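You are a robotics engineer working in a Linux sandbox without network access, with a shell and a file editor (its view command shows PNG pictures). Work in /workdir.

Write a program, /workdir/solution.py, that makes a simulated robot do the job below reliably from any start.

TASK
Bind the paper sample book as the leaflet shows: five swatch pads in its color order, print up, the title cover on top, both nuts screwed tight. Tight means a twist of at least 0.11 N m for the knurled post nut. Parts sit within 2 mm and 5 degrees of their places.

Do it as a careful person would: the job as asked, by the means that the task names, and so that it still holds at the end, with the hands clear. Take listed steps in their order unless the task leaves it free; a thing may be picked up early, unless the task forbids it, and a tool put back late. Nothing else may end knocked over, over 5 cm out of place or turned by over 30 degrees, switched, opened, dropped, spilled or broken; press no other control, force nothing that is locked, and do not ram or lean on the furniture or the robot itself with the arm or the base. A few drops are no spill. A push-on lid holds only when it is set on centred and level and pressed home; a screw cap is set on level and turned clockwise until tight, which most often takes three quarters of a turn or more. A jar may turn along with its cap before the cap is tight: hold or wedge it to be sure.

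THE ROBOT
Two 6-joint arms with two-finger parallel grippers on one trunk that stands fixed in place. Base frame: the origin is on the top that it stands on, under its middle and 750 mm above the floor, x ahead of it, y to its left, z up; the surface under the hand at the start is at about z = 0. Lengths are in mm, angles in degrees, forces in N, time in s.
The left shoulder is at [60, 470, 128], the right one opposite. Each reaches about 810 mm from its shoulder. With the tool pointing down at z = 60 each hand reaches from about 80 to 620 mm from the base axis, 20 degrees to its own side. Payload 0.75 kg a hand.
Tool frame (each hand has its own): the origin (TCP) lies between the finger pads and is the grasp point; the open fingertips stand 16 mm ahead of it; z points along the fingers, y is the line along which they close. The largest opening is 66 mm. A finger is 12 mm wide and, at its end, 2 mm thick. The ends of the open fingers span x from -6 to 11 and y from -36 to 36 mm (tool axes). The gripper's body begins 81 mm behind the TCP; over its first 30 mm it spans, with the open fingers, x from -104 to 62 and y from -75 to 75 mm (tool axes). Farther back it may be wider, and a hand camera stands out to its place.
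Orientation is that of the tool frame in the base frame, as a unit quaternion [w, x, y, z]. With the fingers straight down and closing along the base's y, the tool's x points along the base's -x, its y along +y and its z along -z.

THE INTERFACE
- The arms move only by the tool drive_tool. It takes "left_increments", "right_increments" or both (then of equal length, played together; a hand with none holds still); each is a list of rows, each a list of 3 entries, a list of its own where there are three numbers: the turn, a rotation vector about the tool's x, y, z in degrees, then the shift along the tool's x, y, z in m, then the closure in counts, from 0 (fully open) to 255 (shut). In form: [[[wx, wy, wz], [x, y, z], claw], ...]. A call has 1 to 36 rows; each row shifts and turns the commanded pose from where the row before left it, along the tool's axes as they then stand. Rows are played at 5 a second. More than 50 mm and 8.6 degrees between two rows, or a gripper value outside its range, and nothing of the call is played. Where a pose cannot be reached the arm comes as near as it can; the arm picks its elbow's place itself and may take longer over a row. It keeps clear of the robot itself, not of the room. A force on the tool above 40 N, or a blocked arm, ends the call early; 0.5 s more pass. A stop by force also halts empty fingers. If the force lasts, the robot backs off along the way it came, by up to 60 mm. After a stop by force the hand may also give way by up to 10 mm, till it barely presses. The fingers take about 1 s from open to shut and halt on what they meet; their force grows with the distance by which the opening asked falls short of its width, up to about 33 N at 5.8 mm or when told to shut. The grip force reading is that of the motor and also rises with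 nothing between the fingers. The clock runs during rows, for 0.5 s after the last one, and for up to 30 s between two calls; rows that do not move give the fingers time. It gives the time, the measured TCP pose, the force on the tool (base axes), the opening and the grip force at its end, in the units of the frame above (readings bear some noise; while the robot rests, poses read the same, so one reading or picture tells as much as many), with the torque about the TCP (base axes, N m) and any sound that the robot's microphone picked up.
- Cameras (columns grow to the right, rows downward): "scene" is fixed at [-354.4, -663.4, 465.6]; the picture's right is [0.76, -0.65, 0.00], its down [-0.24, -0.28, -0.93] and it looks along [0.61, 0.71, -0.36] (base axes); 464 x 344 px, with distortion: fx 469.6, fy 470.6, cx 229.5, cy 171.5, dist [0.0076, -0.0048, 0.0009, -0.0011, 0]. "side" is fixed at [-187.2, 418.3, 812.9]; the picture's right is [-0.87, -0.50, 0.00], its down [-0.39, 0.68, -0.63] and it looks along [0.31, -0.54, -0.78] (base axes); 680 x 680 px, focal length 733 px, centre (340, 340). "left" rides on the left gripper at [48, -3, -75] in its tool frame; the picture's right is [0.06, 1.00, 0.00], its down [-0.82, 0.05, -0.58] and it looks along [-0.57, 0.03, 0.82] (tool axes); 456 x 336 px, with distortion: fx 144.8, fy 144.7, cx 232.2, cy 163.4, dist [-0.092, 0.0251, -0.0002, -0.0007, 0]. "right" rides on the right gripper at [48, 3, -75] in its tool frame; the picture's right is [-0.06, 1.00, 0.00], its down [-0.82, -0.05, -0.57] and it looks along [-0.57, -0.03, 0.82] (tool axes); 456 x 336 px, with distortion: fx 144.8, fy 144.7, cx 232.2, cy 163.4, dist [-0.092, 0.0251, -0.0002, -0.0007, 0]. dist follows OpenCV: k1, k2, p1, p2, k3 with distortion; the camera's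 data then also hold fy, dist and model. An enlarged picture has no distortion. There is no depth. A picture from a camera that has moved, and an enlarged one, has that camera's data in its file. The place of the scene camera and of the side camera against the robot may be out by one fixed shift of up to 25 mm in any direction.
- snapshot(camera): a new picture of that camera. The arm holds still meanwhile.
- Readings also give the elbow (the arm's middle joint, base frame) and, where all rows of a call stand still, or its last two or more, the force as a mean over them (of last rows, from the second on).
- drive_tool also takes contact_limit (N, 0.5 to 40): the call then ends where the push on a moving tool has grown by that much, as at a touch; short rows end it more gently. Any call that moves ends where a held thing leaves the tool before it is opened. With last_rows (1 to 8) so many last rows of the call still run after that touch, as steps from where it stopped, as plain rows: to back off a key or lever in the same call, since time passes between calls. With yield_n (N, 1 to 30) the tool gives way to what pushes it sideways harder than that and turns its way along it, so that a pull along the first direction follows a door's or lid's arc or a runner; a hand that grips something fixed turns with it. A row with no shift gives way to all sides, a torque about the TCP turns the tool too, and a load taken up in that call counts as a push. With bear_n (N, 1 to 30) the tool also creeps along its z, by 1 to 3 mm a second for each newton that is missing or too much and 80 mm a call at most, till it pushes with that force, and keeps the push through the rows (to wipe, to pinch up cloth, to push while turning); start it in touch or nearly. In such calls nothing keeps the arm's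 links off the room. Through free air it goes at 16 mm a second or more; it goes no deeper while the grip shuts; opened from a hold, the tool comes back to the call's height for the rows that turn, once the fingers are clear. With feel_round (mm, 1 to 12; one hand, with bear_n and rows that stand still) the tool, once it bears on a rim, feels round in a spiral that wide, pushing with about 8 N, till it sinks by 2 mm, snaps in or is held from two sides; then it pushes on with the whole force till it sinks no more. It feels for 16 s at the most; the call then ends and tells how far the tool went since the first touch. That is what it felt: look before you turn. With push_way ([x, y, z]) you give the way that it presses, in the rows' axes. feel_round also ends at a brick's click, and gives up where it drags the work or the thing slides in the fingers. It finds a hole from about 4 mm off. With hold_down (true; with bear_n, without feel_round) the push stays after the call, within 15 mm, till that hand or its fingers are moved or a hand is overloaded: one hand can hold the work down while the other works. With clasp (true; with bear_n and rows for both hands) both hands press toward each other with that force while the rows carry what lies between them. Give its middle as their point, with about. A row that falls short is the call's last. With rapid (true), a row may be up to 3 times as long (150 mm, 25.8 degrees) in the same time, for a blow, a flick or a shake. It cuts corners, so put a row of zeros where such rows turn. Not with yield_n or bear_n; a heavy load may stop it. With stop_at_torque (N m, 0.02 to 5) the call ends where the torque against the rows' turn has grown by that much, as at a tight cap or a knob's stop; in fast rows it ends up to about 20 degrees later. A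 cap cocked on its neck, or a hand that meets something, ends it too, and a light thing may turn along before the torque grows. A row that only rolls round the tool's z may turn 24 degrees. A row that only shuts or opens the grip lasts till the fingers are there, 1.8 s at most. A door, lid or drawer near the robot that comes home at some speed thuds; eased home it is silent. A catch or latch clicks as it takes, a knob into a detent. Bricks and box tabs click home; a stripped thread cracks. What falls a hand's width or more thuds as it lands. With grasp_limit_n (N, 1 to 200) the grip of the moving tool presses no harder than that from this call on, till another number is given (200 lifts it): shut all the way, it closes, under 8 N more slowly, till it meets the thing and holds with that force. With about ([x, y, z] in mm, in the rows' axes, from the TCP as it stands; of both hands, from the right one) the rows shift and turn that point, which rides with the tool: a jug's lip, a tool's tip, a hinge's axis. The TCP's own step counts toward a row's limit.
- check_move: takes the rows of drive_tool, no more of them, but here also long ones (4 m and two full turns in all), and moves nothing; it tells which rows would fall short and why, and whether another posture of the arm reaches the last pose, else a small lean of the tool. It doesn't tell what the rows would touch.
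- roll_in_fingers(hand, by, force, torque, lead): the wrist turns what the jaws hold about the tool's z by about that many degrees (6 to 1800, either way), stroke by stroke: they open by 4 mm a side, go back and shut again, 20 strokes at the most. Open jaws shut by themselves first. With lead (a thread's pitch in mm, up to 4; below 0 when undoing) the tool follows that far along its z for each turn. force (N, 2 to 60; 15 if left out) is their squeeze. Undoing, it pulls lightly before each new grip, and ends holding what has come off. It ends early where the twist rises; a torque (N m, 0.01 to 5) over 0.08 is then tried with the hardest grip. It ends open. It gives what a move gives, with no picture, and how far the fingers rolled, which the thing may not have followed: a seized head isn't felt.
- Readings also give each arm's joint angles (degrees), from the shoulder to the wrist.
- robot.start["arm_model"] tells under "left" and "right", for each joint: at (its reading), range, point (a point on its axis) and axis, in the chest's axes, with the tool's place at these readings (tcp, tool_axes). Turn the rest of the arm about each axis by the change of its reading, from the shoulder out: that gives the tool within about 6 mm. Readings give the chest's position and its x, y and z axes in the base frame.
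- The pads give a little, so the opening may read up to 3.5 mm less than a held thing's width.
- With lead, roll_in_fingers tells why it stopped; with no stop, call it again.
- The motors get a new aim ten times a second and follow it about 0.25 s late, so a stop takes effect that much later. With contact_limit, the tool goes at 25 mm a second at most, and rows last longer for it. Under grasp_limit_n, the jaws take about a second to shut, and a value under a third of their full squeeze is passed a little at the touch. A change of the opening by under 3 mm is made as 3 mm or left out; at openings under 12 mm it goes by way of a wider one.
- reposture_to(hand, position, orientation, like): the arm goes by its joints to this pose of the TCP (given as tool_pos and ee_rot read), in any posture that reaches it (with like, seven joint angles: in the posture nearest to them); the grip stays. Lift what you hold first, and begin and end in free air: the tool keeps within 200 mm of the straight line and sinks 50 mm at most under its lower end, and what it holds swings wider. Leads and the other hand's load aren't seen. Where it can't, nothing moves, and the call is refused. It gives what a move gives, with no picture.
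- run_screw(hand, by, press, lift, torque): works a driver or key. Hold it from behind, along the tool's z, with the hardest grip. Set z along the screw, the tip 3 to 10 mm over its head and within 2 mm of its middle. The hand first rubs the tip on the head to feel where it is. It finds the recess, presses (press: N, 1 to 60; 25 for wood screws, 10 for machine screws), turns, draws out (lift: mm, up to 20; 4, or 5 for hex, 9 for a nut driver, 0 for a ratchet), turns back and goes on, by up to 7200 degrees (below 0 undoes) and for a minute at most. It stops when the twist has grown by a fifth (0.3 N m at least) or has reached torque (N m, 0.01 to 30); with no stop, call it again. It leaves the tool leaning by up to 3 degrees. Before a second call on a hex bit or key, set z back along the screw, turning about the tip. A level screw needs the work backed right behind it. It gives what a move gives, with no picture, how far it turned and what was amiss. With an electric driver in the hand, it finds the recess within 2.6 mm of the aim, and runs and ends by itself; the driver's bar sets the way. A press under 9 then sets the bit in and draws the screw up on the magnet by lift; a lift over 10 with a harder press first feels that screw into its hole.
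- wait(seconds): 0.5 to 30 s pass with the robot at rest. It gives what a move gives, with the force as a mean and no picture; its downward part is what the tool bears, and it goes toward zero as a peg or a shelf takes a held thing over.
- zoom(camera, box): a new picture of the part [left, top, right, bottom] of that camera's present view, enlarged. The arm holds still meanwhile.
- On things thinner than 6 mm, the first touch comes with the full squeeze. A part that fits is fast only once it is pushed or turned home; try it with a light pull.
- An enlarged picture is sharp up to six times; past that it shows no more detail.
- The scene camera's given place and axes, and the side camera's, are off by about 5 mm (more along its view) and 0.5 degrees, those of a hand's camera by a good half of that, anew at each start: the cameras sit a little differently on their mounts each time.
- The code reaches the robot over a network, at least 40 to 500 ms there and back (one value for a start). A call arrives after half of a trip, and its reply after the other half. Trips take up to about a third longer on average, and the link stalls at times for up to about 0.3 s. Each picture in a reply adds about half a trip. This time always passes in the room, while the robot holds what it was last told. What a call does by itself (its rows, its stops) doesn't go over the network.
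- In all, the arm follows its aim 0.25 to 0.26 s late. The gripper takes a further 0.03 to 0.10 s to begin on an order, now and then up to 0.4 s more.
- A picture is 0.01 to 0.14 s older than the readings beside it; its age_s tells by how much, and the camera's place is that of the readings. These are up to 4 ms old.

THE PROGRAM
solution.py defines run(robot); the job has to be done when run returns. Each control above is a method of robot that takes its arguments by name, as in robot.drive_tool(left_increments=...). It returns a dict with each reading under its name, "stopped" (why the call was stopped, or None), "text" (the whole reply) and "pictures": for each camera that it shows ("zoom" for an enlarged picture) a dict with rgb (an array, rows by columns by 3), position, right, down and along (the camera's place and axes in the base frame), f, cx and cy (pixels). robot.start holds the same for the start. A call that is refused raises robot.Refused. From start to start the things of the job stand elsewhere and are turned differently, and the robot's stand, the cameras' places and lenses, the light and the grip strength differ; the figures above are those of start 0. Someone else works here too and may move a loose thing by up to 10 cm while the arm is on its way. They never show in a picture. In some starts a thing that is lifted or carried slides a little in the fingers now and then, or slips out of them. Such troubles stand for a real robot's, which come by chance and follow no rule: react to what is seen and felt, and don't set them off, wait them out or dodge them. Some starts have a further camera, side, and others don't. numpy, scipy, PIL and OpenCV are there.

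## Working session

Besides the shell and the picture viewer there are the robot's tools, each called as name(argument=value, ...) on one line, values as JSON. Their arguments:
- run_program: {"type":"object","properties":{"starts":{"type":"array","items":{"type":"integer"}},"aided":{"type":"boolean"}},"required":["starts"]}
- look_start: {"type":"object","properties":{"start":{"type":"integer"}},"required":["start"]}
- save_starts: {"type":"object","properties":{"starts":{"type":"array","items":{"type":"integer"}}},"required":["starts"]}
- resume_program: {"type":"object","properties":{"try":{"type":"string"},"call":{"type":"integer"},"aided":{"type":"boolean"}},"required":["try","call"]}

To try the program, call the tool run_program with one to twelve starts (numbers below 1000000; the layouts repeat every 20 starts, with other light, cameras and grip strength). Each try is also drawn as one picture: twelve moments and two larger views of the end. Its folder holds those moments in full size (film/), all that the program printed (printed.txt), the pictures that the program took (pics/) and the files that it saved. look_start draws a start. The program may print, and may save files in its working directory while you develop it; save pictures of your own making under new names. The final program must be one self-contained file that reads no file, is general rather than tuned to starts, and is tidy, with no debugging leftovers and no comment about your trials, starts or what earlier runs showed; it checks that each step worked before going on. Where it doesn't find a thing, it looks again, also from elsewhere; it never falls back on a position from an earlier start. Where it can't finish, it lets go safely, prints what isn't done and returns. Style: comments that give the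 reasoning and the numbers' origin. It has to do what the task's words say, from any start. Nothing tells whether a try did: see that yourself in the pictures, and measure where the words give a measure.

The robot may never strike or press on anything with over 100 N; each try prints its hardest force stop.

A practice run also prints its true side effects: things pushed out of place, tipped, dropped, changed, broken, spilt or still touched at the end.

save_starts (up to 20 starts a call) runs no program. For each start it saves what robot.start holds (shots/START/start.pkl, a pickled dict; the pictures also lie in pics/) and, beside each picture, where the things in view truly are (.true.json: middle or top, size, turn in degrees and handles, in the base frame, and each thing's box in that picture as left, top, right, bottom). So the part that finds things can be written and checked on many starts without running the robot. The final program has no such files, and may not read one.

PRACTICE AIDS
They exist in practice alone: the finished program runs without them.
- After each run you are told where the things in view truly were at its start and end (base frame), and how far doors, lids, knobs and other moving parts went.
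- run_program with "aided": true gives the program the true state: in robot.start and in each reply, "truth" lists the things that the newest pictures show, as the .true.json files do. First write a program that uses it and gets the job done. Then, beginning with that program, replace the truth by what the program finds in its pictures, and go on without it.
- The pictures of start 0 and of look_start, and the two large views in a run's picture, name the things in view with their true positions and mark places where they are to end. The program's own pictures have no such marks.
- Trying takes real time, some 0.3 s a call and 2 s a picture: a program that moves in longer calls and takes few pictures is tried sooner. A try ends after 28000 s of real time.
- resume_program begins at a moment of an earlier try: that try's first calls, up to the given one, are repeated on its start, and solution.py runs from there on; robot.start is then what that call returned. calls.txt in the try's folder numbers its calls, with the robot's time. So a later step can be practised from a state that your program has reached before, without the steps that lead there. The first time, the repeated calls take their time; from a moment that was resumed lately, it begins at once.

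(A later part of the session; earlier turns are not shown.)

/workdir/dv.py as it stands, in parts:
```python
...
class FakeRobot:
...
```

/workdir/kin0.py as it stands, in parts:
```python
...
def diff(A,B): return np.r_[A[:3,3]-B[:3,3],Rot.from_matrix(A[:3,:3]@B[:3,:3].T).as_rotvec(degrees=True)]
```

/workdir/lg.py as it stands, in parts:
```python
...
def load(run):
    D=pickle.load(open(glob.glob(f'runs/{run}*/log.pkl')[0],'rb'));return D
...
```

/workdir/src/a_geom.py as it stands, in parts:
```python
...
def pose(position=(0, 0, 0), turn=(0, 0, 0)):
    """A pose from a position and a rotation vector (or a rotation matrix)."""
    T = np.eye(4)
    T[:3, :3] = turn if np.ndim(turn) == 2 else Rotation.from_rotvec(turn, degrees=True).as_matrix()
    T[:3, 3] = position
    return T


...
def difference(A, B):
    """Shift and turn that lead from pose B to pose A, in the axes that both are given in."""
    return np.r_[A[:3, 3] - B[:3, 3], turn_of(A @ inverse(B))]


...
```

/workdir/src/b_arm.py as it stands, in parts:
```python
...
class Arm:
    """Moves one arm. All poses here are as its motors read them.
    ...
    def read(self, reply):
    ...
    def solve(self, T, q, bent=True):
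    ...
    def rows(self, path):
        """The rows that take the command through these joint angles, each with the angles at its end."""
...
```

```bash
cd /workdir && cat src/c_see.py
```

```text
# ---------------------------------------------------------------- the things (sizes in mm, measured in enlarged pictures)

# Colours as (log red/green, log green/blue), which shade leaves alone: each in cool light, and in sunshine.
COLOURS = {
    "purple": ((0.24, -0.44), (0.41, -0.30)), "red": ((0.75, 0.05), (0.97, 0.19)),
    "green": ((-0.31, 0.38), (-0.15, 0.51)), "yellow": ((0.12, 0.77), (0.25, 0.94)),
    "orange": ((0.42, 0.57), (0.58, 0.76)), "white": ((-0.01, 0.03), (0.06, 0.09)),
    "navy": ((-0.15, -0.27), (0.0, -0.12)), "wood": ((0.25, 0.11), (0.52, 0.43)),
    "board": ((0.09, 0.19), (0.21, 0.35)), "table": ((0.03, 0.35), (0.19, 0.52)),
}
PAD_COLOURS = ["purple", "red", "green", "yellow", "orange", "white"]

BOARD_TOP = 12.0        # above the table
BATTEN_TOP = 20.0       # where the pads and the title cover lie at first
BACK_TOP = 14.5
POST_HEIGHT = 50.7      # above the back cover
PAD = (146.0, 50.0, 8.0)
COVER = (150.0, 54.0, 3.0)
HOLES = np.array([[48.0, 16.0, 0.0], [-48.0, 16.0, 0.0]])   # from the middle of the printed face; posts alike
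HOLE_RADIUS, POST_RADIUS = 2.9, 2.5
NUT_RADIUS, NUT_HEIGHT = 9.0, 14.0
FINGERTIP = 16.0        # ahead of the TCP


def circle(radius, centre=(0, 0, 0), count=24):
    a = np.arange(count) * 2 * np.pi / count
    return np.c_[radius * np.cos(a), radius * np.sin(a), np.zeros(count)] + centre


def slab(size, rounding=3.0, top=(0, 0, 0)):
    """Corner points of a plate with rounded corners, from the middle of its top face."""
    arcs = circle(rounding, count=12) @ pose(turn=(0, 0, 15))[:3, :3]
    face = arcs + np.sign(arcs) * [size[0] / 2 - rounding, size[1] / 2 - rounding, 0] + top
    return np.vstack([face, face - [0, 0, size[2]]])


def rod(radius, bottom, top):
    return np.vstack([circle(radius, bottom), circle(radius, top)])


class Outline:
    """A convex piece of a thing. The fit looks for its silhouette.

    kind: "solid" has the colour inside, "hole" has it outside, "edge" is any sharp step."""

    def __init__(self, corners, colour=None, kind="solid", spacing=4.0):
        self.corners, self.colour, self.kind, self.spacing = np.asarray(corners, float), colour, kind, spacing

    def samples(self, view, T):
        """Points on the silhouette (in the thing's frame), and the outward normals in the picture."""
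        pixels = view.project(apply(T, self.corners))
        hull = cv2.convexHull(pixels.astype(np.float32), returnPoints=False)[:, 0]
        a, b = hull, np.roll(hull, -1)
        along = pixels[b] - pixels[a]
        ends = np.cumsum(np.linalg.norm(along, axis=1))
        count = int(np.clip(ends[-1] / self.spacing, 10, 240))
        way = (np.arange(count) + 0.5) * ends[-1] / count
        k = np.searchsorted(ends, way)
        part = 1 - (ends[k] - way) / np.linalg.norm(along[k], axis=1)
        points = self.corners[a[k]] + part[:, None] * (self.corners[b[k]] - self.corners[a[k]])
        return points, unit(along[k])[:, ::-1] * [1, -1]


def fingers(opening):
    """The fingers' ends in the tool frame: the tip's two corners, and the edges that run back from them."""
    corners = np.array([[9.7, 0, 16], [-0.3, 0, 16], [16.4, 31.8, -32], [-11.7, 0, -51], [0, 50, -55]])
    return [Outline((corners + [0, opening / 2, 0]) * [1, side, 1], "black", spacing=3.0) for side in (-1, 1)]


# The two wooden corners that the back cover lies in, and a post's end from its flat tip down.
NEST = [Outline(slab((31.7, 72.4, 3), 0.3, (68.35 * end, 0, 0.7)), "wood") for end in (-1, 1)]
POST_END = [Outline(circle(1.55), spacing=2.5),
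            Outline(np.vstack([circle(1.55), rod(POST_RADIUS, (0, 0, -7), (0, 0, -1))]), spacing=3.0)]
HALF_TURN = pose(turn=(0, 0, 180))
LABEL = np.array([(x, y, 0) for x in range(-40, 41, 5) for y in (-3, 0, 3)])   # white on the title cover only


class Part:
    """A swatch pad or a cover. Its frame: the middle of the printed face, x along it, y toward the holes."""

    def __init__(self, name, colour, size):
        self.name, self.colour, self.size, self.thickness = name, colour, size, size[2]
        self.body = [Outline(slab(size), colour)]
        self.holes = [Outline(circle(HOLE_RADIUS, hole), colour, "hole", 2.0) for hole in HOLES]


# ---------------------------------------------------------------- pictures

class View:
    """An enlarged picture (it has no distortion), and the pose of its camera."""

    def __init__(self, picture, camera):
        self.camera, self.f, self.centre = camera, picture["f"], np.array([picture["cx"], picture["cy"]])
        self.rgb = cv2.GaussianBlur(picture["rgb"].astype(np.float32), (0, 0), 0.7)
        self.shape = self.rgb.shape[:2]
        logs = np.log(cv2.GaussianBlur(self.rgb, (0, 0), 0.7) + 8)      # + 8 quiets the grain in the dark
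        self.tint = logs[..., :2] - logs[..., 1:]
        self.distance = {}
        for name, ends in COLOURS.items():
            cool, warm = np.float32(ends)
            warmth = np.clip((self.tint - cool) @ (warm - cool) / np.sum((warm - cool) ** 2), 0, 1)
            self.distance[name] = np.linalg.norm(self.tint - cool - warmth[..., None] * (warm - cool), axis=2)
        self.hidden = np.zeros(self.shape, np.uint8)
        self.known = {}

    def project(self, points):
        seen = apply(inverse(self.camera), points)
        return self.f * seen[..., :2] / np.maximum(seen[..., 2:], 1) + self.centre

    def on_plane(self, pixels, plane):
        """Where the rays through these pixels meet the x-y plane of a pose, in that pose's frame."""
        camera = inverse(plane) @ self.camera
        flat = (np.asarray(pixels, float) - self.centre) / self.f
        rays = np.concatenate([flat, np.ones_like(flat[..., :1])], axis=-1) @ camera[:3, :3].T
        return camera[:3, 3] - rays * camera[2, 3] / np.minimum(rays[..., 2:], -0.05)

    def hide(self, points):
        hull = cv2.convexHull(np.clip(self.project(points), -5000, 5000).astype(np.int32))
        cv2.fillConvexPoly(self.hidden, hull, 1)

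    def hide_all_but(self, points):
        window = np.ones_like(self.hidden)
        cv2.fillConvexPoly(window, cv2.convexHull(np.round(self.project(points)).astype(np.int32)), 0)
        self.hidden |= window

    def pick(self, image, pixels):
        x, y = np.moveaxis(np.asarray(pixels, np.float32).reshape(len(pixels), -1, 2), -1, 0)
        values = cv2.remap(image, x, y, cv2.INTER_LINEAR, borderMode=cv2.BORDER_REPLICATE)
        return values.reshape(np.shape(pixels)[:-1] + image.shape[2:])

    def shows(self, pixels, margin=3):
        inside = np.all((pixels > margin) & (pixels < np.array(self.shape[::-1]) - 1 - margin), axis=-1)
        return inside & (self.pick(self.hidden, pixels) == 0)

    def likeness(self, colour):
        """From 0 to 1 for each pixel: whether this is the nearest of the known colours."""
        if colour not in self.known:
            if colour == "black":
                lead = 0.3 * np.log(0.5 * np.median(self.rgb) / (self.rgb.max(axis=2) + 1))
            elif colour == "brass":         # like the yellow paper, but redder, and paler in its gleam
                lead = np.minimum(self.tint[..., 1] - 0.57, 0.5 * self.tint[..., 1] + 0.05 - self.tint[..., 0])
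            else:
                lead = np.min([d for name, d in self.distance.items() if name != colour], 0) - self.distance[colour]
            self.known[colour] = (0.5 + 0.5 * np.tanh(lead / 0.06)).astype(np.float32)
        return self.known[colour]

    def blobs(self, colour, least):
        """The outlines (pixels) of the patches of one colour, largest first."""
        mask = ((self.likeness(colour) > 0.5) & (self.hidden == 0)).astype(np.uint8)
        mask = cv2.morphologyEx(mask, cv2.MORPH_OPEN, np.ones((3, 3), np.uint8))
        found = cv2.findContours(mask, cv2.RETR_EXTERNAL, cv2.CHAIN_APPROX_NONE)[0]
        return [c[:, 0] for c in sorted(found, key=cv2.contourArea, reverse=True) if cv2.contourArea(c) > least]


def find_edges(view, outline, T, reach):
    """Searches so many pixels to either side of a silhouette for the thing's real edge.

    Gives the points that are in view, their normals, the pixels of the edge, and how plain it is."""
    points, normals = outline.samples(view, T)
    pixels = view.project(apply(T, points))
    seen = view.shows(pixels)
    points, normals, pixels = points[seen], normals[seen], pixels[seen]
    if not len(points):
        return points, normals, pixels, np.zeros(0)
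    steps = np.arange(-reach - 3, reach + 3.1, 0.5)
    line = pixels[:, None] + steps[:, None] * normals[:, None]
    aside = normals[:, None, ::-1] * [1, -1]
    rgb = sum(view.pick(view.rgb, line + k * aside) for k in (-1, 0, 1)) / 3
    inner, outer = rgb[:, 4:-8], rgb[:, 8:-4]
    jump = np.linalg.norm(outer - inner, axis=2)
    score = jump / (np.linalg.norm(outer + inner, axis=2) / 2 + 40)
    if outline.kind == "hole":
        score *= inner.sum(axis=2) < outer.sum(axis=2)
    if outline.kind != "edge":
        like = view.pick(view.likeness(outline.colour), line)
        score *= like[:, 12:] if outline.kind == "hole" else like[:, :-12] * (1 - 0.85 * like[:, 12:])
    score *= view.shows(line[:, 6:-6], 1) * np.exp(-0.5 * (steps[6:-6] / reach) ** 2)
    rows, best = np.arange(len(points)), score.argmax(axis=1)
    strength = score[rows, best]
    for _ in range(3):      # the colour tells which edge it is, the steepest place tells where exactly
        best = np.clip(best, 1, jump.shape[1] - 2)
        best += np.argmax([jump[rows, best + k] for k in (-1, 0, 1)], axis=0) - 1
    best = np.clip(best, 1, jump.shape[1] - 2)
    a, b, c = (jump[rows, best + k] for k in (-1, 0, 1))
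    offset = steps[6:-6][best] + np.clip(0.25 * (a - c) / np.minimum(a - 2 * b + c, -1e-6), -0.5, 0.5)
    return points, normals, pixels + offset[:, None] * normals, np.clip(strength / 0.05 - 0.4, 0, 1)


class Fit:
    """The pose at which a thing's outlines lie on the edges in a picture.

    slack: how far the guess may be off, as (mm along x, y, z, degrees about them) in the thing's frame.
    share: the part of the visible outline that has an edge within 1.2 pixels; count: so many points."""

    def __init__(self, view, outlines, guess, slack, reaches=(20, 12, 7, 4, 2.5, 2.5)):
        self.T, self.share, self.count = guess, 0.0, 0
        x, slack = np.zeros(6), np.asarray(slack, float)
        for reach in reaches:
            points, normals, edges, plain = map(np.concatenate, zip(*(find_edges(view, o, self.T, reach) for o in outlines)))
            if plain.sum() < 6:
                self.share, self.count = 0.0, 0
                return

            def misses(x):
                return ((view.project(apply(guess @ pose(x[:3], x[3:]), points)) - edges) * normals).sum(axis=1)

            scale = max(reach / 4, 0.5)
            miss = misses(x)
            J = np.transpose([(misses(x + 1e-3 * e) - miss) / 1e-3 for e in np.eye(6)])
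            for soft in (3, 2, 1, 1):       # stray edges count less and less
                weight = plain / (1 + (miss / (soft * scale)) ** 2) ** 2 / (2 * scale) ** 2
                x = x - np.linalg.solve(J.T @ (J * weight[:, None]) + np.diag(slack ** -2.0),
                                        J.T @ (weight * miss) + x / slack ** 2)
                miss = misses(x)
            self.T = guess @ pose(x[:3], x[3:])
            self.count = int(np.sum((np.abs(miss) < 1.2) & (plain > 0.2)))
            self.share = self.count / len(points)


def share_on_edges(view, outlines, T, within=1.5):
    """How much of these outlines is seen where this pose puts them (0 if they are out of view)."""
    points, normals, edges, plain = map(np.concatenate, zip(*(find_edges(view, o, T, 3) for o in outlines)))
    if len(points) < 6:
        return 0.0
    return np.mean((np.linalg.norm(view.project(apply(T, points)) - edges, axis=1) < within) & (plain > 0.2))


def search(view, outlines, T, reach):
    """Tries every shift of some outlines in the picture, up to so many pixels; for small shiny things.

    Gives the best shift, and from 0 to 1 how much of the outlines then lies on edges that run their way."""
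    points, normals = map(np.concatenate, zip(*(o.samples(view, T) for o in outlines)))
    logs = np.log(cv2.GaussianBlur(view.rgb, (0, 0), 1.0) + 20)
    slopes = [cv2.Sobel(logs, cv2.CV_32F, *order) / 8 for order in ((1, 0), (0, 1))]
    steps = np.arange(-reach, reach + 1)
    shifts = np.stack(np.meshgrid(steps, steps), axis=-1).reshape(-1, 2)
    pixels = view.project(apply(T, points))[:, None] + shifts
    gx, gy = (view.pick(slope, pixels) for slope in slopes)
    nx, ny = normals.T[..., None, None]
    across, along = np.linalg.norm(gx * nx + gy * ny, axis=2), np.linalg.norm(gx * ny - gy * nx, axis=2)
    clear = np.maximum(across - along, 0) * view.shows(pixels)
    score = np.mean(clear / (clear + 0.05), axis=0)
    return shifts[score.argmax()], score.max()


def patches(view, colour, height, least=40):
    """For each patch of a colour, taken to lie level at that height: its pose, length, width, and area."""
    level, found = pose((0, 0, height)), []
    for blob in view.blobs(colour, least):
        flat = view.on_plane(blob, level)[:, :2].astype(np.float32)
        middle, (a, b), angle = cv2.minAreaRect(flat)
        T = pose((*middle, height), (0, 0, angle if a > b else angle + 90))
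        found.append((T, max(a, b), min(a, b), cv2.contourArea(flat)))
    return found


def find_slabs(view, colour, outlines, height):
    """Fits a pad or cover to each large patch of its colour; the best fits come first.

    A patch may be cut off by a finger or the picture's border, so each of its ends is tried as the true one."""
    fits = []
    for T, length, width, area in patches(view, colour, height)[:3]:
        if 0.3 < area / (PAD[0] * PAD[1]) < 2.5:
            spare = (PAD[0] - length) / 2
            for shift in (0, spare, -spare) if abs(spare) > 8 else (0,):
                fit = Fit(view, outlines, T @ pose((shift, 0, 0)), [15, 15, 15, 6, 6, 10])
                if fit.share > 0.45 and fit.count > 25 and abs(fit.T[2, 3] - height) < 30:
                    fits.append(fit)
    return sorted(fits, key=lambda fit: -fit.count * fit.share)


def find_part(view, part, height):
    """The pose of a part that lies in view, or None; and whether its holes were plain to see."""
    for fit in find_slabs(view, part.colour, part.body, height):
        label = 1 - view.pick(view.likeness("navy"), view.project(apply(fit.T, LABEL))).mean()
        if fit.share > 0.65 and (part.colour != "navy" or label > 0.4):
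            sides = [(darkness_of_holes(view, T), i, T) for i, T in enumerate((fit.T, fit.T @ HALF_TURN))]
            (less, _, _), (more, _, T) = sorted(sides)
            return T, more - less > 0.15
    return None, False


def darkness_of_holes(view, T):
    """By how much the places of the holes are darker than the paper round them (log)."""
    spots = apply(T, [np.vstack([circle(1.0, hole, 8), circle(6.0, hole, 8)]) for hole in HOLES])
    pixels = view.project(spots)
    light = np.log(view.pick(view.rgb, pixels).sum(axis=2) + 24)
    dark = np.median(light[:, 8:], axis=1) - light[:, :8].mean(axis=1)
    return np.sum(dark * view.shows(pixels).all(axis=1))


def find_back_cover(view):
    """The back cover's pose in its nest, or None. The posts tell which way round it lies."""
    posts = [Outline(rod(POST_RADIUS, hole, hole + [0, 0, POST_HEIGHT]), spacing=2.0) for hole in HOLES]
    for fit in find_slabs(view, "navy", NEST, BACK_TOP):
        if view.pick(view.likeness("navy"), view.project(apply(fit.T, LABEL))).mean() > 0.7:
            return max((fit.T, fit.T @ HALF_TURN), key=lambda T: search(view, posts, T, 3)[1])
    return None
```

```bash
cd /workdir && cat src/d_hand.py src/e_book.py src/x4.py src/x5.py
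```

```text
# ---------------------------------------------------------------- a hand with its camera

class Hand(Arm):
    """Things are measured in the tool frame and at close range, where the arm's own errors drop out."""

    NEAR = (70, 0, 396, 240)        # the part of the picture that shows a whole pad, in the fingers or under them

    CLEAR = 115.0                   # the TCP's height: posts 65, fingertips 16, sag and a pivoted load 34

    def __init__(self, robot, hand):
        super().__init__(robot, hand)
        picture = robot.start["pictures"][hand]
        axes = Rotation.from_matrix(np.transpose([picture["right"], picture["down"], picture["along"]]))
        self.mount = inverse(self.as_read) @ pose(picture["position"], axes.as_matrix())
        self.mount_known = False
        self.lens = picture

    def look(self, box=NEAR, tag=None):
        """An enlarged picture, with the fingers masked out."""
        if not self.rested:
            self.read(self.robot.wait(seconds=0.5))
            self.rested = True
        self.note(tag, self.q.copy(), self.bend.copy(), self.mount.copy(), self.width)  #DEV
        picture = self.robot.zoom(camera=self.hand, box=list(box))["pictures"]["zoom"]
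        if not self.mount_known:
            # The camera sits some 3 mm off its given place; its own fingers show by how much.
            fit = Fit(View(picture, self.mount), fingers(self.width), np.eye(4), [3, 3, 3, 0.01, 0.01, 0.01])
            if fit.share > 0.8 and fit.count > 100:
                self.mount, self.mount_known = inverse(fit.T) @ self.mount, True
        view = View(picture, self.at @ self.mount)
        margin = 1.5 if self.mount_known else 6
        for finger in fingers(self.width - 2 * margin):
            view.hide(apply(self.at, finger.corners + [margin, 0, margin]))
        return view

    def look_closely(self, point, tag=None):
        """The sharpest enlargement (six times) round a point."""
        lens, seen = self.lens, apply(inverse(self.at @ self.mount), point)
        flat = seen[:2] / seen[2]
        flat *= 1 + np.polyval([0.025, -0.092, 0], flat @ flat)     # the lens's k2 and k1
        size = np.array(lens["rgb"].shape[1::-1])
        corner = np.clip(lens["f"] * flat + [lens["cx"], lens["cy"]] - size / 12, 0, size * 5 / 6)
        return self.look(np.round(np.r_[corner, corner + size / 6]).astype(int).tolist(), tag)

    def levelled(self, T):
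        """Takes a measured thing to lie level, which shows the wrist's bend; gives the thing's pose anew."""
        thing = inverse(self.at) @ T
        self.level(thing)
        return self.at @ thing

    def holding(self, part, guess):
        """The pose of a part in the fingers (tool frame); it may have slid or pivoted since the guess."""
        if self.width > part.size[1] - 4:
            view = self.look(tag='held')
            for slid in ((0, 0), (8, 0), (-8, 0), (0, 12), (0, -12), (0, 25), (0, -25)):
                start = self.at @ pose((slid[0], 0, 0)) @ guess @ pose(turn=(0, slid[1], 0))
                fit = Fit(view, part.body, start, [5, 2, 4, 2, 6, 2])
                fit = Fit(view, part.body + part.holes, fit.T, [3] * 6, (7, 4, 2.5, 2.5))
                if fit.share > 0.7 and share_on_edges(view, part.holes, fit.T) > 0.4:
                    P('    held', fit.share, difference(inverse(self.at) @ fit.T, guess), self.width)  #DEV
                    return inverse(self.at) @ fit.T
        raise Trouble("the %s is not in the fingers" % part.name)

    def travel(self, goal):
        """Goes to a pose; further sideways only at a height where the fingers and their load clear the posts."""
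        here = self.at
        way = difference(goal, here)
        if np.linalg.norm(way[:2]) > 12 or abs(way[5]) > 10:
            if here[2, 3] < self.CLEAR - 12:
                self.move(raised(here, self.CLEAR - here[2, 3]), step=20)
            if goal[2, 3] < self.CLEAR - 12:
                self.move(raised(goal, self.CLEAR - goal[2, 3]))
        self.move(goal, step=35 if self.at[2, 3] > 150 or np.linalg.norm(way[:2]) > 12 else 15)

    def park(self):
        self.travel(pointing_down((270, 270 * self.side, 230), 90 * self.side))


# ---------------------------------------------------------------- the book

class Book:
    """The back cover and what lies on it. Its frame is the back cover's, like that of a part."""

    def __init__(self, sighting):
        self.parts, self.sighting = [], sighting
        self.measured = {}      # for each hand: the pose as that hand finds it, and the hand's bend there

    @property
    def height(self):
        return sum(part.thickness for part in self.parts)

    def pose_for(self, hand):
        if hand not in self.measured:
            return self.sighting
        T, bend = self.measured[hand]
        hand.bend = bend.copy()
        return T

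    def grasp(self, hand):
        """The tool's pose in a part's frame: across its middle, the camera toward the arm's own side.

        The fingertips reach 8 mm down: to the underside of a pad, and 3 mm short of the board for the
        thin cover. The fingers' middle is 2.5 mm off the TCP."""
        toward_arm = self.sighting[:3, 0] @ (hand.shoulder - self.sighting[:3, 3]) > 0
        return pose((0, 0, FINGERTIP - 8), (0, 0, 0 if toward_arm else 180)) @ pose((-2.5, 0, 0), (180, 0, 0))

    def look_at(self, hand):
        """Brings the empty hand to where it will hold the next part over the posts, and looks down."""
        for extra in (0,) if hand in self.measured else (35, 0):
            T = self.pose_for(hand)
            hand.travel(T @ pose((0, 0, POST_HEIGHT + 17 + extra)) @ self.grasp(hand))
            view = hand.look(tag='stack')
            if hand not in self.measured:
                self.sight(hand, view)
        return view

    def sight(self, hand, view):
        if self.parts:
            top = self.parts[-1]
            fits = find_slabs(view, top.colour, top.body, BACK_TOP + self.height)
            seen = [T @ pose((0, 0, -self.height)) for fit in fits[:1] for T in (fit.T, fit.T @ HALF_TURN)]
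        else:
            seen = [find_back_cover(view)]
        for T in seen:
            if T is not None and T[:3, 0] @ self.sighting[:3, 0] > 0:
                self.measured[hand] = hand.levelled(T), hand.bend.copy()
                return
        raise Trouble("the book is not where it was seen")

    def measure(self, hand, view):
        """Finds the book's pose anew: height and lean from its top, place and heading from the posts' tips."""
        outlines, top = self.parts[-1].body if self.parts else NEST, pose((0, 0, self.height))
        fit = Fit(view, outlines, self.pose_for(hand) @ top, [5, 5, 3, 2, 2, 3])
        if fit.share < 0.5:
            raise Trouble("the top of the book does not look as it should")
        ends = hand.levelled(fit.T) @ pose((0, 0, POST_HEIGHT - self.height))
        tips = np.array([self.find_tip(hand, ends, hole) for hole in HOLES])
        # The tips are 96 mm apart; that tells how far along their lines of sight they lie.
        camera = apply(inverse(ends), (hand.at @ hand.mount)[:3, 3])
        tips = camera + (tips - camera) * 96 / np.linalg.norm(tips[0] - tips[1])
        x, y, _ = tips[0] - tips[1]
        change = pose(tips.mean(axis=0), (0, 0, np.degrees(np.arctan2(y, x)))) @ pose(-HOLES.mean(axis=0))
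        P('  book', fit.share, difference(change, np.eye(4)), hand.bend[3:5])  #DEV
        if np.abs(difference(change, np.eye(4))).max() > 3:
            raise Trouble("the posts do not stand where the top of the book puts them")
        self.measured[hand] = ends @ change @ pose((0, 0, -POST_HEIGHT)), hand.bend.copy()

    @staticmethod
    def find_tip(hand, ends, hole):
        view = hand.look_closely(apply(ends, hole), 'post')
        shift, score = search(view, POST_END, ends @ pose(hole), 26)
        if score < 0.35:
            raise Trouble("a post's tip is not to be seen")
        return view.on_plane(view.project(apply(ends, hole)) + shift, ends)

    def tip_through_hole(self, hand, part, held, T):
        """How far the near post truly is from where pose T has it; the load bends the wrist by 0.7 mm or so."""
        hole = max(HOLES, key=lambda hole: apply(held, hole)[0])
        view = hand.look_closely(apply(hand.at @ held, hole), 'through')
        for depth in (0, part.thickness):       # only what shows through both ends of the hole counts
            view.hide_all_but(apply(hand.at @ held, circle(HOLE_RADIUS - 0.35, hole - [0, 0, depth])))
        tip = T @ pose(hole + [0, 0, POST_HEIGHT])
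        shift, score = search(view, POST_END, tip, 16)
        off = tip[:3, :3] @ view.on_plane(view.project(tip[:3, 3]) + shift, tip)
        hand.note('model', pose(off) @ T, hand.at @ held, int(hole[0] < 0), part.thickness)  #DEV
        P('  through', score, off)  #DEV
        return off if score > 0.1 else np.zeros(3)

    def thread(self, hand, part, held):
        """Sets a held part on both posts. Returns its pose in the fingers."""
        T, mouths = self.pose_for(hand), HOLES - [0, 0, part.thickness]
        on_tips = pose((0, 0, POST_HEIGHT + part.thickness))
        hand.travel(raised(T @ on_tips @ inverse(held), 25))
        for _ in range(2):
            held = hand.holding(part, held)
            # The chamfer takes a hole that is up to 1.4 mm off.
            hand.hover(T @ on_tips @ inverse(held), 5, apply(held, mouths), 1.0)
            held = hand.holding(part, held)
            T = pose(self.tip_through_hole(hand, part, held, T)) @ T
            hand.sink(hand.hover(T @ on_tips @ inverse(held), 5, apply(held, mouths), 0.45), 8)
            held = hand.holding(part, held)
            depths = POST_HEIGHT - apply(inverse(T) @ hand.at @ held, mouths)[:, 2]
            P('  sunk', depths, difference(inverse(T) @ hand.at @ held, on_tips))  #DEV
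            if depths.min() > 2.5:
                self.measured[hand] = T, hand.bend.copy()
                return held
            hand.move(raised(hand.at, 20))
        raise Trouble("the holes of the %s missed the posts" % part.name)

    def lower(self, hand, part, held):
        T = self.pose_for(hand)
        if MODE != 'early':  #DEV
            hand.move(T @ pose((0, 0, self.height + part.thickness + 1)) @ inverse(held), step=6)
            held = hand.holding(part, held)
            P('  down', difference(inverse(T) @ hand.at @ held, pose((0, 0, self.height + part.thickness))), hand.force)  #DEV
        hand.grip(hand.OPENING)

    def seat(self, hand, part):
        """Checks that a part lies flat on the one below; where it hangs on the posts, pushes it down."""
        place = pose((0, 0, self.height + part.thickness))
        for _ in range(4):
            view = self.look_at(hand)
            T = self.pose_for(hand)
            fits = [Fit(view, part.body, T @ raised(place, gap), [2, 2, 10, 4, 4, 1])
                    for gap in np.arange(0, POST_HEIGHT - self.height, 10)]
            fit = max(fits, key=lambda fit: fit.share)
            off = apply(inverse(T @ place) @ fit.T, HOLES) - HOLES
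            P('  seat', fit.share, off.ravel(), difference(fit.T, T @ place)[3:])  #DEV
            if fit.share < 0.6 or np.abs(off[:, :2]).max() > 5:
                raise Trouble("the %s is not on the posts" % part.name)
            if off[:, 2].max() < 2:
                self.parts.append(part)
                return self.measure(hand, view)
            # A push between the posts, nearer to the higher end, lets a wedged part go.
            spot = T @ place @ pose((np.clip(6 * (off[0, 2] - off[1, 2]), -22, 22), HOLES[0, 1] - 2, 0))
            press = spot @ pose((0, 0, FINGERTIP), self.grasp(hand)[:3, :3]) @ pose((-4.7, 0, 0))
            hand.travel(raised(press, POST_HEIGHT + 10 - place[2, 3]))
            hand.grip(0)
            hand.move(raised(press, -8), step=8)
            P('  pressed', difference(hand.at, press), hand.force)  #DEV
            hand.move(raised(press, POST_HEIGHT + 10 - place[2, 3]), step=15)
            hand.grip(hand.OPENING)
        raise Trouble("the %s hangs on the posts" % part.name)
MODE='early';FORCE=12
def pick(hand,part,T,G):
    for k in range(5):
        hand.travel(raised(T@G,52))
        view=hand.look(tag='part')
        new,sure=find_part(view,part,T[2,3])
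        if new is None: raise Trouble('lost')
        if sure: new=hand.levelled(Fit(view,part.body+part.holes,new,[3]*6,(4,2.5,2.5)).T)
        d=difference(new,T);T=new;P('  part',d,sure)
        if sure and np.linalg.norm(d[:2])<14 and abs(d[5])<10: break
    hand.sink(hand.hover(T@G,14,np.array([[48.,0,0],[-48,0,0]]),1.5))
    hand.grip(0,FORCE);held=inverse(hand.at)@T;P('  grip',difference(hand.at,T@G),hand.reply[hand.hand+'_grip_force'],hand.width)
    hand.move(raised(hand.at,hand.CLEAR-hand.at[2,3]),step=15)
    return held
def run(robot):
    H={h:Hand(robot,h) for h in('left','right')}
    truth={t['name']:t for t in robot.start['truth']}
    def tp(n,z=None):
        t=truth[n];return pose((*t['centre'][:2],z or t['foot_top_z'][1]),(0,0,t['yaw']))
    for a in H.values(): a.park();a.look(tag='survey')
    book=Book(tp('back cover',15));last=None
    for name,h in(('purple','left'),('green','left'),('yellow','right'),('orange','right'),('red','left'),('title','right' if book.sighting[1,3]<-15 else 'left')):
        a=H[h];P(name,a.reply['clock'])
        if last is not a:
            if last: last.park()
            book.measure(a,book.look_at(a))
        last=a
        part=Part(name,'navy',COVER) if name=='title' else Part(name,name,PAD)
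        held=pick(a,part,tp('title cover' if name=='title' else name+' swatch pad'),book.grasp(a))
        held=book.thread(a,part,held)
        book.lower(a,part,held)
        book.seat(a,part)
    a.park()
MODE='early';FORCE=25
exec_pick=None
def pick(hand,part,T,G):
    for k in range(5):
        hand.travel(raised(T@G,52))
        view=hand.look(tag='part')
        new,sure=find_part(view,part,T[2,3])
        if sure: new=hand.levelled(Fit(view,part.body+part.holes,new,[3]*6,(4,2.5,2.5)).T)
        d=difference(new,T);T=new
        if sure and np.linalg.norm(d[:2])<14 and abs(d[5])<10: break
    hand.sink(hand.hover(T@G,14,np.array([[48.,0,0],[-48,0,0]]),1.5))
    hand.grip(0,FORCE);held=inverse(hand.at)@T;P('  grip',difference(hand.at,T@G),hand.reply[hand.hand+'_grip_force'],hand.width)
    hand.move(raised(hand.at,hand.CLEAR-hand.at[2,3]),step=15)
    return held,T
def run(robot):
    H={h:Hand(robot,h) for h in('left','right')}
    truth={t['name']:t for t in robot.start['truth']}
    def tp(n,z=None):
        t=truth[n];return pose((*t['centre'][:2],z or t['foot_top_z'][1]),(0,0,t['yaw']))
    for a in H.values(): a.park();a.look(tag='survey')
    book=Book(tp('back cover',15));R={}
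    for name,h in(('purple','left'),('yellow','right')):
        a=H[h];part=Part(name,name,PAD)
        held,T=pick(a,part,tp(name+' swatch pad'),book.grasp(a))
        a.travel(book.sighting@pose((0,0,100))@book.grasp(a))
        end=a.aim.copy();B=np.sign(a.RUN_UP)*2*a.BAND;RU=lambda amp:B+amp*(a.RUN_UP-B);rng=np.random.default_rng(0)
        for pn,prof in dict(ease=[1,1,.75,.5,.3,.12,0,0],lin3=[1,1,.66,.33,0,0,0],lin2=[1,1,.5,0,0,0],step=[1,1,0,0,0],dith=[1,-.8,.64,-.5,.4,-.3,.24,-.18,.12,-.08,.04,0,0]).items():
            for amp in(1,2):
                L=[]
                for k in range(9):
                    e=end+rng.uniform(-.2,.2,6)
                    a.play([e-RU(amp)*x*(.6 if pn=='dith' else 1) for x in prof]);L.append(e-a.q)
                L=np.array(L[1:]);R[h,pn,amp]=L;P(h,pn,amp,L.mean(0),L.std(0))
        # wrist only, the others resting after retreating
        for ret in(0,.3,.6,1):
            L=[];Dr=[]
            for k in range(3):
                a.play([end-RU(1.5)*x for x in [1,1,.66,.33,0,0,0]]);q0=a.q.copy()
                rest=end-ret*np.sign(a.RUN_UP)*a.BAND*[1,1,1,0,0,0]
                for j in range(3):
                    a.play([rest-np.r_[0,0,0,1,1,1]*a.RUN_UP*x for x in [1,1,.66,.33,0,0,0]]);L.append(end-a.q)
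                Dr.append(a.q-q0)
            P(h,'rest',ret,np.array(Dr)[:,:3].ravel(),np.std(L,0)[3:])
        a.travel(raised(T@inverse(held),3));a.grip(66);a.park()
```

```bash
cd /workdir && cat t7.py dv.py lg.py && python3 t7.py 014_start111 113 160
```

```text
from dv import *
import sys
D=load(sys.argv[1]);A={h:Arm(FakeRobot(D['start']),h) for h in('left','right')}
cmd={h:A[h].as_read.copy() for h in A};aim={h:A[h].q.copy() for h in A}
lo,hi=int(sys.argv[2]),int(sys.argv[3])
for i,(n,k,r) in enumerate(D['calls']):
    if n=='note' and lo<=i<=hi and k[0]=='hover': print(k)
    if n!='drive_tool': continue
    h=[x for x in k if x.endswith('increments')][0].split('_')[0];a=A[h];first=None
    for w,t,c in k[h+'_increments']:
        cmd[h]=cmd[h]@pose(np.array(t)*1000,w)
        if first is None: first=cmd[h]
    q0=a.q.copy();a.read(r);aim[h]=a.solve(cmd[h],a.q)
    if lo<=i<=hi: print(i,h[0],len(k[h+'_increments']),'moved',a.q-q0,'aim-q',aim[h]-a.q,'tcp',a.at[:3,3])
from lg import *
import os
np.set_printoptions(suppress=True,precision=2,linewidth=200)
for f in ('a_geom','b_arm','c_see'): exec(open(f'src/{f}.py').read())
def camera(p): return pose(p['position'],Rotation.from_matrix(np.array([p['right'],p['down'],p['along']]).T).as_matrix())
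class FakeRobot:
    def __init__(s,start): s.start=start
def mount_of(st,h):
    w,x,y,z=st[h+'_ee_rot'];return inverse(pose(st[h+'_tool_pos'],Rotation.from_quat([x,y,z,w]).as_matrix()))@camera(st['pictures'][h])
def draw(view,outlines,T,im=None,s=2,col=(0,255,0)):
    if im is None:
        im=cv2.resize(view.rgb.astype(np.uint8),None,fx=s,fy=s,interpolation=cv2.INTER_CUBIC)
        m=cv2.resize(view.hidden,None,fx=s,fy=s,interpolation=cv2.INTER_NEAREST)>0;im[m]=im[m]//2+np.uint8([0,40,60])
    for o in outlines:
        p,n=o.samples(view,T)
        for u in view.project(apply(T,p)):
            if abs(u).max()<3000: cv2.circle(im,tuple(np.round(((u+.5)*s-.5)*8).astype(int).tolist()),6,col,-1,cv2.LINE_AA,3)
    return im
STARTS=(101,105,107,110,111,112,116,117)
def looks(run):
    """(index, tag, hand, view, arm at pose) for logged looks of the new Hand class"""
    D=load(run);out=[];A={h:Arm(FakeRobot(D['start']),h) for h in('left','right')}
    for i,(n,k,r) in enumerate(D['calls']):
        if n=='zoom':
            note=D['calls'][i-1][1];a=A[k['camera']];tag,q,bend,mount,width=note[:5];a.bend=bend
            at=a.forward(q);v=View(r['pictures']['zoom'],at@mount)
            for f in fingers(width-3): v.hide(apply(at,f.corners+[1.5,0,1.5]))
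            out.append(dict(i=i,tag=tag,hand=a.hand,v=v,at=at,q=q,bend=bend,mount=mount,width=width,pic=r['pictures']['zoom']))
    return {o['i']:o for o in out}
def crop(v,point,r=24,s=10,raw=None):
    u=np.round(v.project(point)).astype(int);im=cv2.copyMakeBorder((v.rgb if raw is None else raw).astype(np.uint8),200,200,200,200,0)
    im=cv2.resize(im[u[1]+200-r:u[1]+200+r,u[0]+200-r:u[0]+200+r],None,fx=s,fy=s,interpolation=cv2.INTER_CUBIC)
    def put(outs,T,col=(0,255,0)):
        for o in outs:
            for w in v.project(apply(T,o.samples(v,T)[0])):
                cv2.circle(im,tuple(np.round((w-u+r+.5)*s-.5).astype(int).tolist()),2,col,-1,cv2.LINE_AA)
    return im,put
import pickle,glob,numpy as np,cv2
def load(run):
    D=pickle.load(open(glob.glob(f'runs/{run}*/log.pkl')[0],'rb'));return D
def pics(D):
    out=[];tag=None
    for i,(n,k,r) in enumerate(D['calls']):
        if n=='note': tag=k[0]
        elif isinstance(r,dict) and r.get('pictures'):
            for c,p in r['pictures'].items(): out.append(dict(i=i,tag=tag,hand=k.get('camera'),pic=p,reply=r))
    return out
def sheet(ims,out,n=4,labels=None,scale=1):
    ims=[cv2.resize(i,None,fx=scale,fy=scale,interpolation=cv2.INTER_AREA if scale<1 else cv2.INTER_CUBIC) if scale!=1 else i for i in ims]
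    H=max(i.shape[0] for i in ims);W=max(i.shape[1] for i in ims)
    M=np.zeros((H*((len(ims)+n-1)//n),W*min(n,len(ims)),3),np.uint8)
    for k,i in enumerate(ims):
        y,x=H*(k//n),W*(k%n);M[y:y+i.shape[0],x:x+i.shape[1]]=i
        if labels: cv2.putText(M,str(labels[k]),(x+3,y+12),0,.42,(255,0,255),1,cv2.LINE_AA)
    cv2.imwrite(out,M[...,::-1],[cv2.IMWRITE_JPEG_QUALITY,92])
113 l 7 moved [ 0.1   0.48 -0.05  0.04  0.33 -0.23] aim-q [-0.05 -0.15  0.21  0.37 -0.29  0.11] tcp [225.5 -43.  114.9]
114 l 7 moved [ 0.01  0.05 -0.3  -0.19  0.62  0.15] aim-q [-0.06 -0.21  0.51  0.55 -0.91 -0.05] tcp [225.7 -41.8 116. ]
115 l 7 moved [ 0.06 -0.16  0.41  0.03 -0.65  0.25] aim-q [-0.12 -0.05  0.1   0.53 -0.27 -0.29] tcp [225.3 -42.8 115.4]
116 l 8 moved [-0.04 -0.18  0.05  0.04 -0.03 -0.04] aim-q [-0.08  0.13  0.06  0.48 -0.24 -0.25] tcp [225.5 -42.7 116.8]
117 l 7 moved [ 0.04  0.19 -0.11 -0.03  0.34  0.11] aim-q [-0.12 -0.06  0.17  0.51 -0.57 -0.36] tcp [225.  -42.  115.6]
118 l 7 moved [-0.    0.    0.09 -0.1  -0.04  0.  ] aim-q [-0.12 -0.06  0.07  0.61 -0.53 -0.37] tcp [225.3 -41.7 115.1]
119 l 7 moved [-0.03  0.05 -0.14  0.16  0.13 -0.04] aim-q [-0.08 -0.11  0.21  0.45 -0.66 -0.32] tcp [225.1 -41.8 115.3]
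120 l 8 moved [ 0.16 -0.38 -0.24 -0.09  0.02  0.07] aim-q [-0.24  0.27  0.45  0.54 -0.68 -0.39] tcp [224.2 -43.  120.2]
121 l 7 moved [ 0.04  0.5  -0.08 -0.31  0.42 -0.11] aim-q [-0.28 -0.23  0.53  0.85 -1.1  -0.27] tcp [224.5 -41.6 116. ]
122 l 7 moved [-0.03 -0.05  0.08  0.24 -0.3  -0.03] aim-q [-0.25 -0.18  0.45  0.61 -0.8  -0.25] tcp [224.2 -42.5 116. ]
123 l 7 moved [ 0.02  0.13 -0.    0.14 -0.34 -0.06] aim-q [-0.27 -0.3   0.45  0.47 -0.46 -0.19] tcp [223.9 -43.8 114.8]
124 l 8 moved [-0.2  -0.05 -0.27 -0.16  0.27  0.03] aim-q [-0.07 -0.25  0.72  0.62 -0.73 -0.23] tcp [226.2 -43.1 116.7]
125 l 7 moved [ 0.06  0.02  0.01  0.12  0.16 -0.19] aim-q [-0.18 -0.62  0.59  0.51 -0.89 -0.03] tcp [225.1 -42.8 116.4]
126 l 7 moved [-0.04 -0.06 -0.06 -0.    0.12  0.04] aim-q [-0.14 -0.56  0.65  0.51 -1.01 -0.07] tcp [225.4 -42.5 117.3]
127 l 7 moved [ 0.09 -0.12  0.49 -0.13 -0.82  0.29] aim-q [-0.24 -0.44  0.15  0.64 -0.2  -0.37] tcp [225.3 -43.7 115.9]
128 l 8 moved [-0.09 -0.29  0.41  0.16 -0.08  0.07] aim-q [-0.09  0.2  -0.14  0.48 -0.11 -0.43] tcp [225.3 -42.5 116.4]
129 l 7 moved [-0.03  0.13 -0.45  0.08  0.66 -0.47] aim-q [-0.11 -0.28  0.19  0.41 -0.77  0.03] tcp [225.1 -41.8 117.5]
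130 l 7 moved [ 0.07 -0.12 -0.01 -0.07 -0.21  0.4 ] aim-q [-0.19 -0.16  0.2   0.48 -0.56 -0.37] tcp [224.9 -42.7 118.7]
131 l 7 moved [ 0.02  0.03 -0.08 -0.1   0.1  -0.06] aim-q [-0.21 -0.19  0.27  0.58 -0.66 -0.32] tcp [225.  -42.6 118.8]
132 l 8 moved [ 0.13  0.04 -0.04  0.08 -0.3   0.3 ] aim-q [-0.29  0.11  0.43  0.5  -0.35 -0.61] tcp [223.9 -44.2 118.6]
133 l 7 moved [ 0.01  0.18 -0.35  0.02  0.42 -0.09] aim-q [-0.35 -0.42  0.67  0.48 -0.78 -0.52] tcp [223.7 -44.  118.7]
134 l 7 moved [ 0.03 -0.01  0.01 -0.12 -0.2  -0.04] aim-q [-0.38 -0.41  0.66  0.6  -0.58 -0.48] tcp [224.  -44.6 118.8]
135 l 7 moved [-0.01  0.13  0.02  0.06 -0.05 -0.  ] aim-q [-0.37 -0.53  0.64  0.54 -0.53 -0.48] tcp [223.9 -44.7 117.5]
136 l 8 moved [-0.04 -0.19  0.17 -0.07 -0.34 -0.03] aim-q [-0.28 -0.    0.59  0.62 -0.19 -0.45] tcp [224.7 -45.1 118.4]
137 l 7 moved [-0.   -0.07  0.12 -0.14  0.17 -0.  ] aim-q [-0.38 -0.62  0.23  0.76 -0.36 -0.45] tcp [224.9 -44.  118.5]
138 l 7 moved [-0.03  0.15  0.13  0.16 -0.24 -0.01] aim-q [-0.35 -0.77  0.1   0.6  -0.13 -0.43] tcp [224.7 -44.4 116.4]
139 l 7 moved [ 0.04 -0.15  0.23 -0.03  0.34  0.03] aim-q [-0.39 -0.62 -0.13  0.63 -0.46 -0.46] tcp [223.9 -42.6 116.6]
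140 l 7 moved [ 0.19 -0.17  0.07 -0.09 -0.49  0.29] aim-q [-0.48  0.25  0.04  0.72  0.03 -0.75] tcp [222.9 -44.5 117.9]
141 l 7 moved [-0.01  0.13 -0.87  0.09  1.34 -0.15] aim-q [-0.57 -0.57  0.67  0.63 -1.32 -0.6 ] tcp [222.2 -43.  121.2]
142 l 7 moved [-0.03 -0.12  0.35 -0.03 -0.74 -0.  ] aim-q [-0.54 -0.45  0.32  0.66 -0.57 -0.59] tcp [223.  -44.2 120.5]
143 l 7 moved [-0.06  0.09 -0.14  0.02  0.31 -0.07] aim-q [-0.48 -0.54  0.46  0.64 -0.88 -0.52] tcp [223.3 -43.5 120.4]
144 l 7 moved [-0.27  0.23 -0.02  0.05 -0.39 -0.42] aim-q [-0.11 -0.09  0.72  0.6  -0.48 -0.1 ] tcp [226.  -44.1 118.3]
145 l 7 moved [ 0.05  0.03 -0.32  0.07  0.66  0.18] aim-q [-0.26 -0.8   0.8   0.53 -1.14 -0.29] tcp [225.  -43.2 119.7]
146 l 7 moved [ 0.08  0.04  0.09 -0.21 -0.27  0.09] aim-q [-0.33 -0.84  0.72  0.74 -0.88 -0.38] tcp [225.2 -43.8 118.9]
147 l 7 moved [ 0.03 -0.02  0.63  0.04 -0.75  0.4 ] aim-q [-0.36 -0.83  0.09  0.7  -0.12 -0.77] tcp [224.9 -44.3 115.8]
148 l 7 moved [ 0.01  0.25 -0.78  0.1   0.46 -0.35] aim-q [-0.28 -0.39  1.11  0.6  -0.58 -0.43] tcp [224.8 -45.5 117.5]
149 l 7 moved [ 0.05 -0.07  0.22 -0.28 -0.37  0.4 ] aim-q [-0.49 -1.46  0.49  0.87 -0.21 -0.83] tcp [225.4 -45.9 117.1]
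150 l 7 moved [-0.01  0.    0.23  0.29  0.27 -0.01] aim-q [-0.48 -1.47  0.26  0.59 -0.48 -0.81] tcp [224.  -44.5 115.8]
151 l 7 moved [-0.02  0.01  0.03  0.1  -0.11 -0.18] aim-q [-0.47 -1.48  0.23  0.49 -0.37 -0.63] tcp [223.9 -44.8 115.5]
152 l 7 moved [-0.03 -0.77  0.85  0.02 -0.49  0.15] aim-q [-0.28  0.44 -0.22  0.46  0.12 -0.79] tcp [223.7 -43.6 118.3]
153 l 7 moved [ 0.08 -0.03 -1.17 -0.15  0.5   0.03] aim-q [-0.52 -0.68  0.56  0.61 -0.38 -0.82] tcp [224.2 -46.  124.8]
154 l 7 moved [ 0.05  0.07 -0.1   0.03  0.54 -0.13] aim-q [-0.57 -0.75  0.65  0.58 -0.91 -0.69] tcp [223.2 -44.7 124.6]
155 l 7 moved [-0.05 -0.02  0.81 -0.02 -1.04  0.17] aim-q [-0.52 -0.73 -0.16  0.59  0.12 -0.86] tcp [223.9 -45.3 120.6]
156 l 7 moved [ 0.02  0.02  0.53  0.03 -0.04 -0.12] aim-q [-0.38  0.41 -0.29  0.56  0.17 -0.73] tcp [223.1 -43.7 117.6]
157 l 7 moved [-0.03  0.1  -0.55  0.    0.44 -0.06] aim-q [-0.51 -0.85 -0.14  0.56 -0.28 -0.67] tcp [223.5 -44.  119.5]
158 l 7 moved [-0.04 -0.07  0.15 -0.02 -0.34 -0.03] aim-q [-0.47 -0.78 -0.29  0.58  0.06 -0.65] tcp [224.1 -44.5 119.4]
159 l 7 moved [ 0.07  0.1  -0.07 -0.   -0.02  0.23] aim-q [-0.54 -0.88 -0.21  0.58  0.08 -0.88] tcp [223.6 -45.  118.8]
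160 l 11 moved [-23.61 -32.11  51.31   0.69 -19.83 -22.91] aim-q [-1.1  -1.06 -0.55  0.33  0.17 -1.58] tcp [313.6 181.  115.7]
```

```bash
cd /workdir && cat > t10.py <<'E'
from dv import *
for run in('014_start111','014_start5'):
  D=load(run);A={h:Arm(FakeRobot(D['start']),h) for h in('left','right')}
  cmd={h:A[h].as_read.copy() for h in A};aim={h:A[h].q.copy() for h in A};rows=[]
  for i,(n,k,r) in enumerate(D['calls']):
    if n!='drive_tool': continue
    h=[x for x in k if x.endswith('increments')][0].split('_')[0];a=A[h]
    for w,t,c in k[h+'_increments']: cmd[h]=cmd[h]@pose(np.array(t)*1000,w)
    a.read(r);aim[h]=a.solve(cmd[h],a.q);rows.append((i,h,aim[h]-a.q,difference(cmd[h],a.as_read),a.q.copy(),r['clock']))
  for h,lo,hi in(('left',26,92),('right',188,252)):
    R=[x for x in rows if lo<=x[0]<=hi and x[1]==h];L=np.array([x[2] for x in R]);C=np.array([x[3] for x in R])
    d=np.diff(L,axis=0)/2**.5;print(run,h,R[0][4]);print(' sd',d.std(0),'cart',(np.diff(C,axis=0)/2**.5).std(0));print(np.corrcoef(d.T))
    print(' autocorr',[np.round(np.corrcoef(L[1:,j],L[:-1,j])[0,1],2) for j in range(6)])
  print([round(b[5]-a[5],2) for a,b in zip(rows[30:50],rows[31:51])])
E
python3 t10.py; python3 - <<'E'
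import sys; sys.path.insert(0,'/workdir')
import os; os.chdir('/workdir')
from lg import *
D=load('014_start111');print(D['calls'][140][2]['text'])
E
```

```text
014_start111 left [ 73.2   39.46  51.25  -3.14  88.47 -13.94]
 sd [0.09 0.27 0.46 0.11 0.3  0.15] cart [0.81 0.76 1.07 0.14 0.11 0.1 ]
[[ 1.   -0.08  0.16 -0.37 -0.21  0.75]
 [-0.08  1.   -0.91 -0.11  0.74 -0.01]
 [ 0.16 -0.91  1.    0.14 -0.9   0.1 ]
 [-0.37 -0.11  0.14  1.   -0.18 -0.17]
 [-0.21  0.74 -0.9  -0.18  1.   -0.17]
 [ 0.75 -0.01  0.1  -0.17 -0.17  1.  ]]
 autocorr [np.float64(0.25), np.float64(0.35), np.float64(0.29), np.float64(0.08), np.float64(0.19), np.float64(0.03)]
014_start111 right [ 70.37  24.96  76.17  -3.    81.59 -22.65]
 sd [0.1  0.15 0.27 0.12 0.22 0.18] cart [0.68 0.66 0.86 0.11 0.14 0.13]
[[ 1.   -0.02  0.12 -0.53 -0.28  0.71]
 [-0.02  1.   -0.79  0.19  0.6  -0.06]
 [ 0.12 -0.79  1.   -0.05 -0.87  0.2 ]
 [-0.53  0.19 -0.05  1.    0.21 -0.42]
 [-0.28  0.6  -0.87  0.21  1.   -0.29]
 [ 0.71 -0.06  0.2  -0.42 -0.29  1.  ]]
 autocorr [np.float64(0.3), np.float64(0.35), np.float64(0.38), np.float64(-0.04), np.float64(0.36), np.float64(-0.02)]
[2.2, 2.2, 2.2, 2.2, 2.3, 2.3, 2.2, 2.2, 2.4, 2.4, 2.5, 2.4, 2.5, 2.3, 2.4, 2.4, 2.4, 2.0, 2.1, 2.0]
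014_start5 left [ 71.17  39.11  52.24   1.5   87.89 -15.68]
 sd [0.09 0.2  0.39 0.11 0.28 0.14] cart [0.77 0.64 1.23 0.16 0.11 0.11]
[[ 1.   -0.09  0.16 -0.42 -0.04  0.61]
 [-0.09  1.   -0.81  0.19  0.7   0.1 ]
 [ 0.16 -0.81  1.   -0.13 -0.89  0.01]
 [-0.42  0.19 -0.13  1.   -0.04 -0.07]
 [-0.04  0.7  -0.89 -0.04  1.    0.07]
 [ 0.61  0.1   0.01 -0.07  0.07  1.  ]]
 autocorr [np.float64(0.14), np.float64(0.17), np.float64(0.05), np.float64(0.18), np.float64(0.1), np.float64(0.24)]
014_start5 right [ 68.48  22.63  80.06   1.55  77.46 -24.58]
 sd [0.11 0.18 0.28 0.11 0.26 0.2 ] cart [0.74 0.65 0.82 0.15 0.11 0.12]
[[ 1.    0.1  -0.09 -0.56  0.1   0.76]
 [ 0.1   1.   -0.84 -0.13  0.62  0.03]
 [-0.09 -0.84  1.    0.13 -0.88 -0.06]
 [-0.56 -0.13  0.13  1.   -0.12 -0.58]
 [ 0.1   0.62 -0.88 -0.12  1.    0.07]
 [ 0.76  0.03 -0.06 -0.58  0.07  1.  ]]
 autocorr [np.float64(0.13), np.float64(0.27), np.float64(0.36), np.float64(0.09), np.float64(0.18), np.float64(0.13)]
[2.4, 2.3, 2.4, 2.3, 2.5, 2.3, 2.5, 2.5, 2.5, 2.6, 2.6, 2.5, 2.6, 2.5, 2.5, 2.1, 2.2, 2.2, 2.2, 2.1]
clock: 334.1
left_tool_pos: [222.9, -44.5, 117.9]
left_ee_rot: [0.024, 0.689, 0.725, 0.021]
left_wrist_force: [0.2, -1.7, 2.6]
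left_mean force: [0.74, -1.74, 2.67]
left_moment: [0.22, 0.0, -0.02]
left_gripper_width: 49.0
left_grip_force: 22.4
left_joint angles: [73.7, 39.2, 0.0, 52.0, -3.5, 87.8, -13.3]
left_elbow: [126.1, 244.1, 323.0]
right_tool_pos: [269.8, -271.2, 232.1]
right_ee_rot: [-0.006, 0.707, -0.707, -0.003]
right_wrist_force: [3.7, 3.7, 3.0]
right_mean force: [3.64, 4.82, 2.52]
right_moment: [-0.08, 0.05, -0.02]
right_gripper_width: 65.9
right_grip_force: 0.1
right_joint angles: [43.3, -13.7, 0.0, 104.1, 0.3, 89.0, -46.8]
right_elbow: [50.0, -479.1, 433.9]
left joints allow a turn about the tool's z of: [160.0, -180.0]
chest position: [0.0, -0.1, 128.1]
chest axes: [[1.0, 0.0, 0.0], [0.0, 1.0, 0.0], [0.0, 0.0, 1.0]]
```

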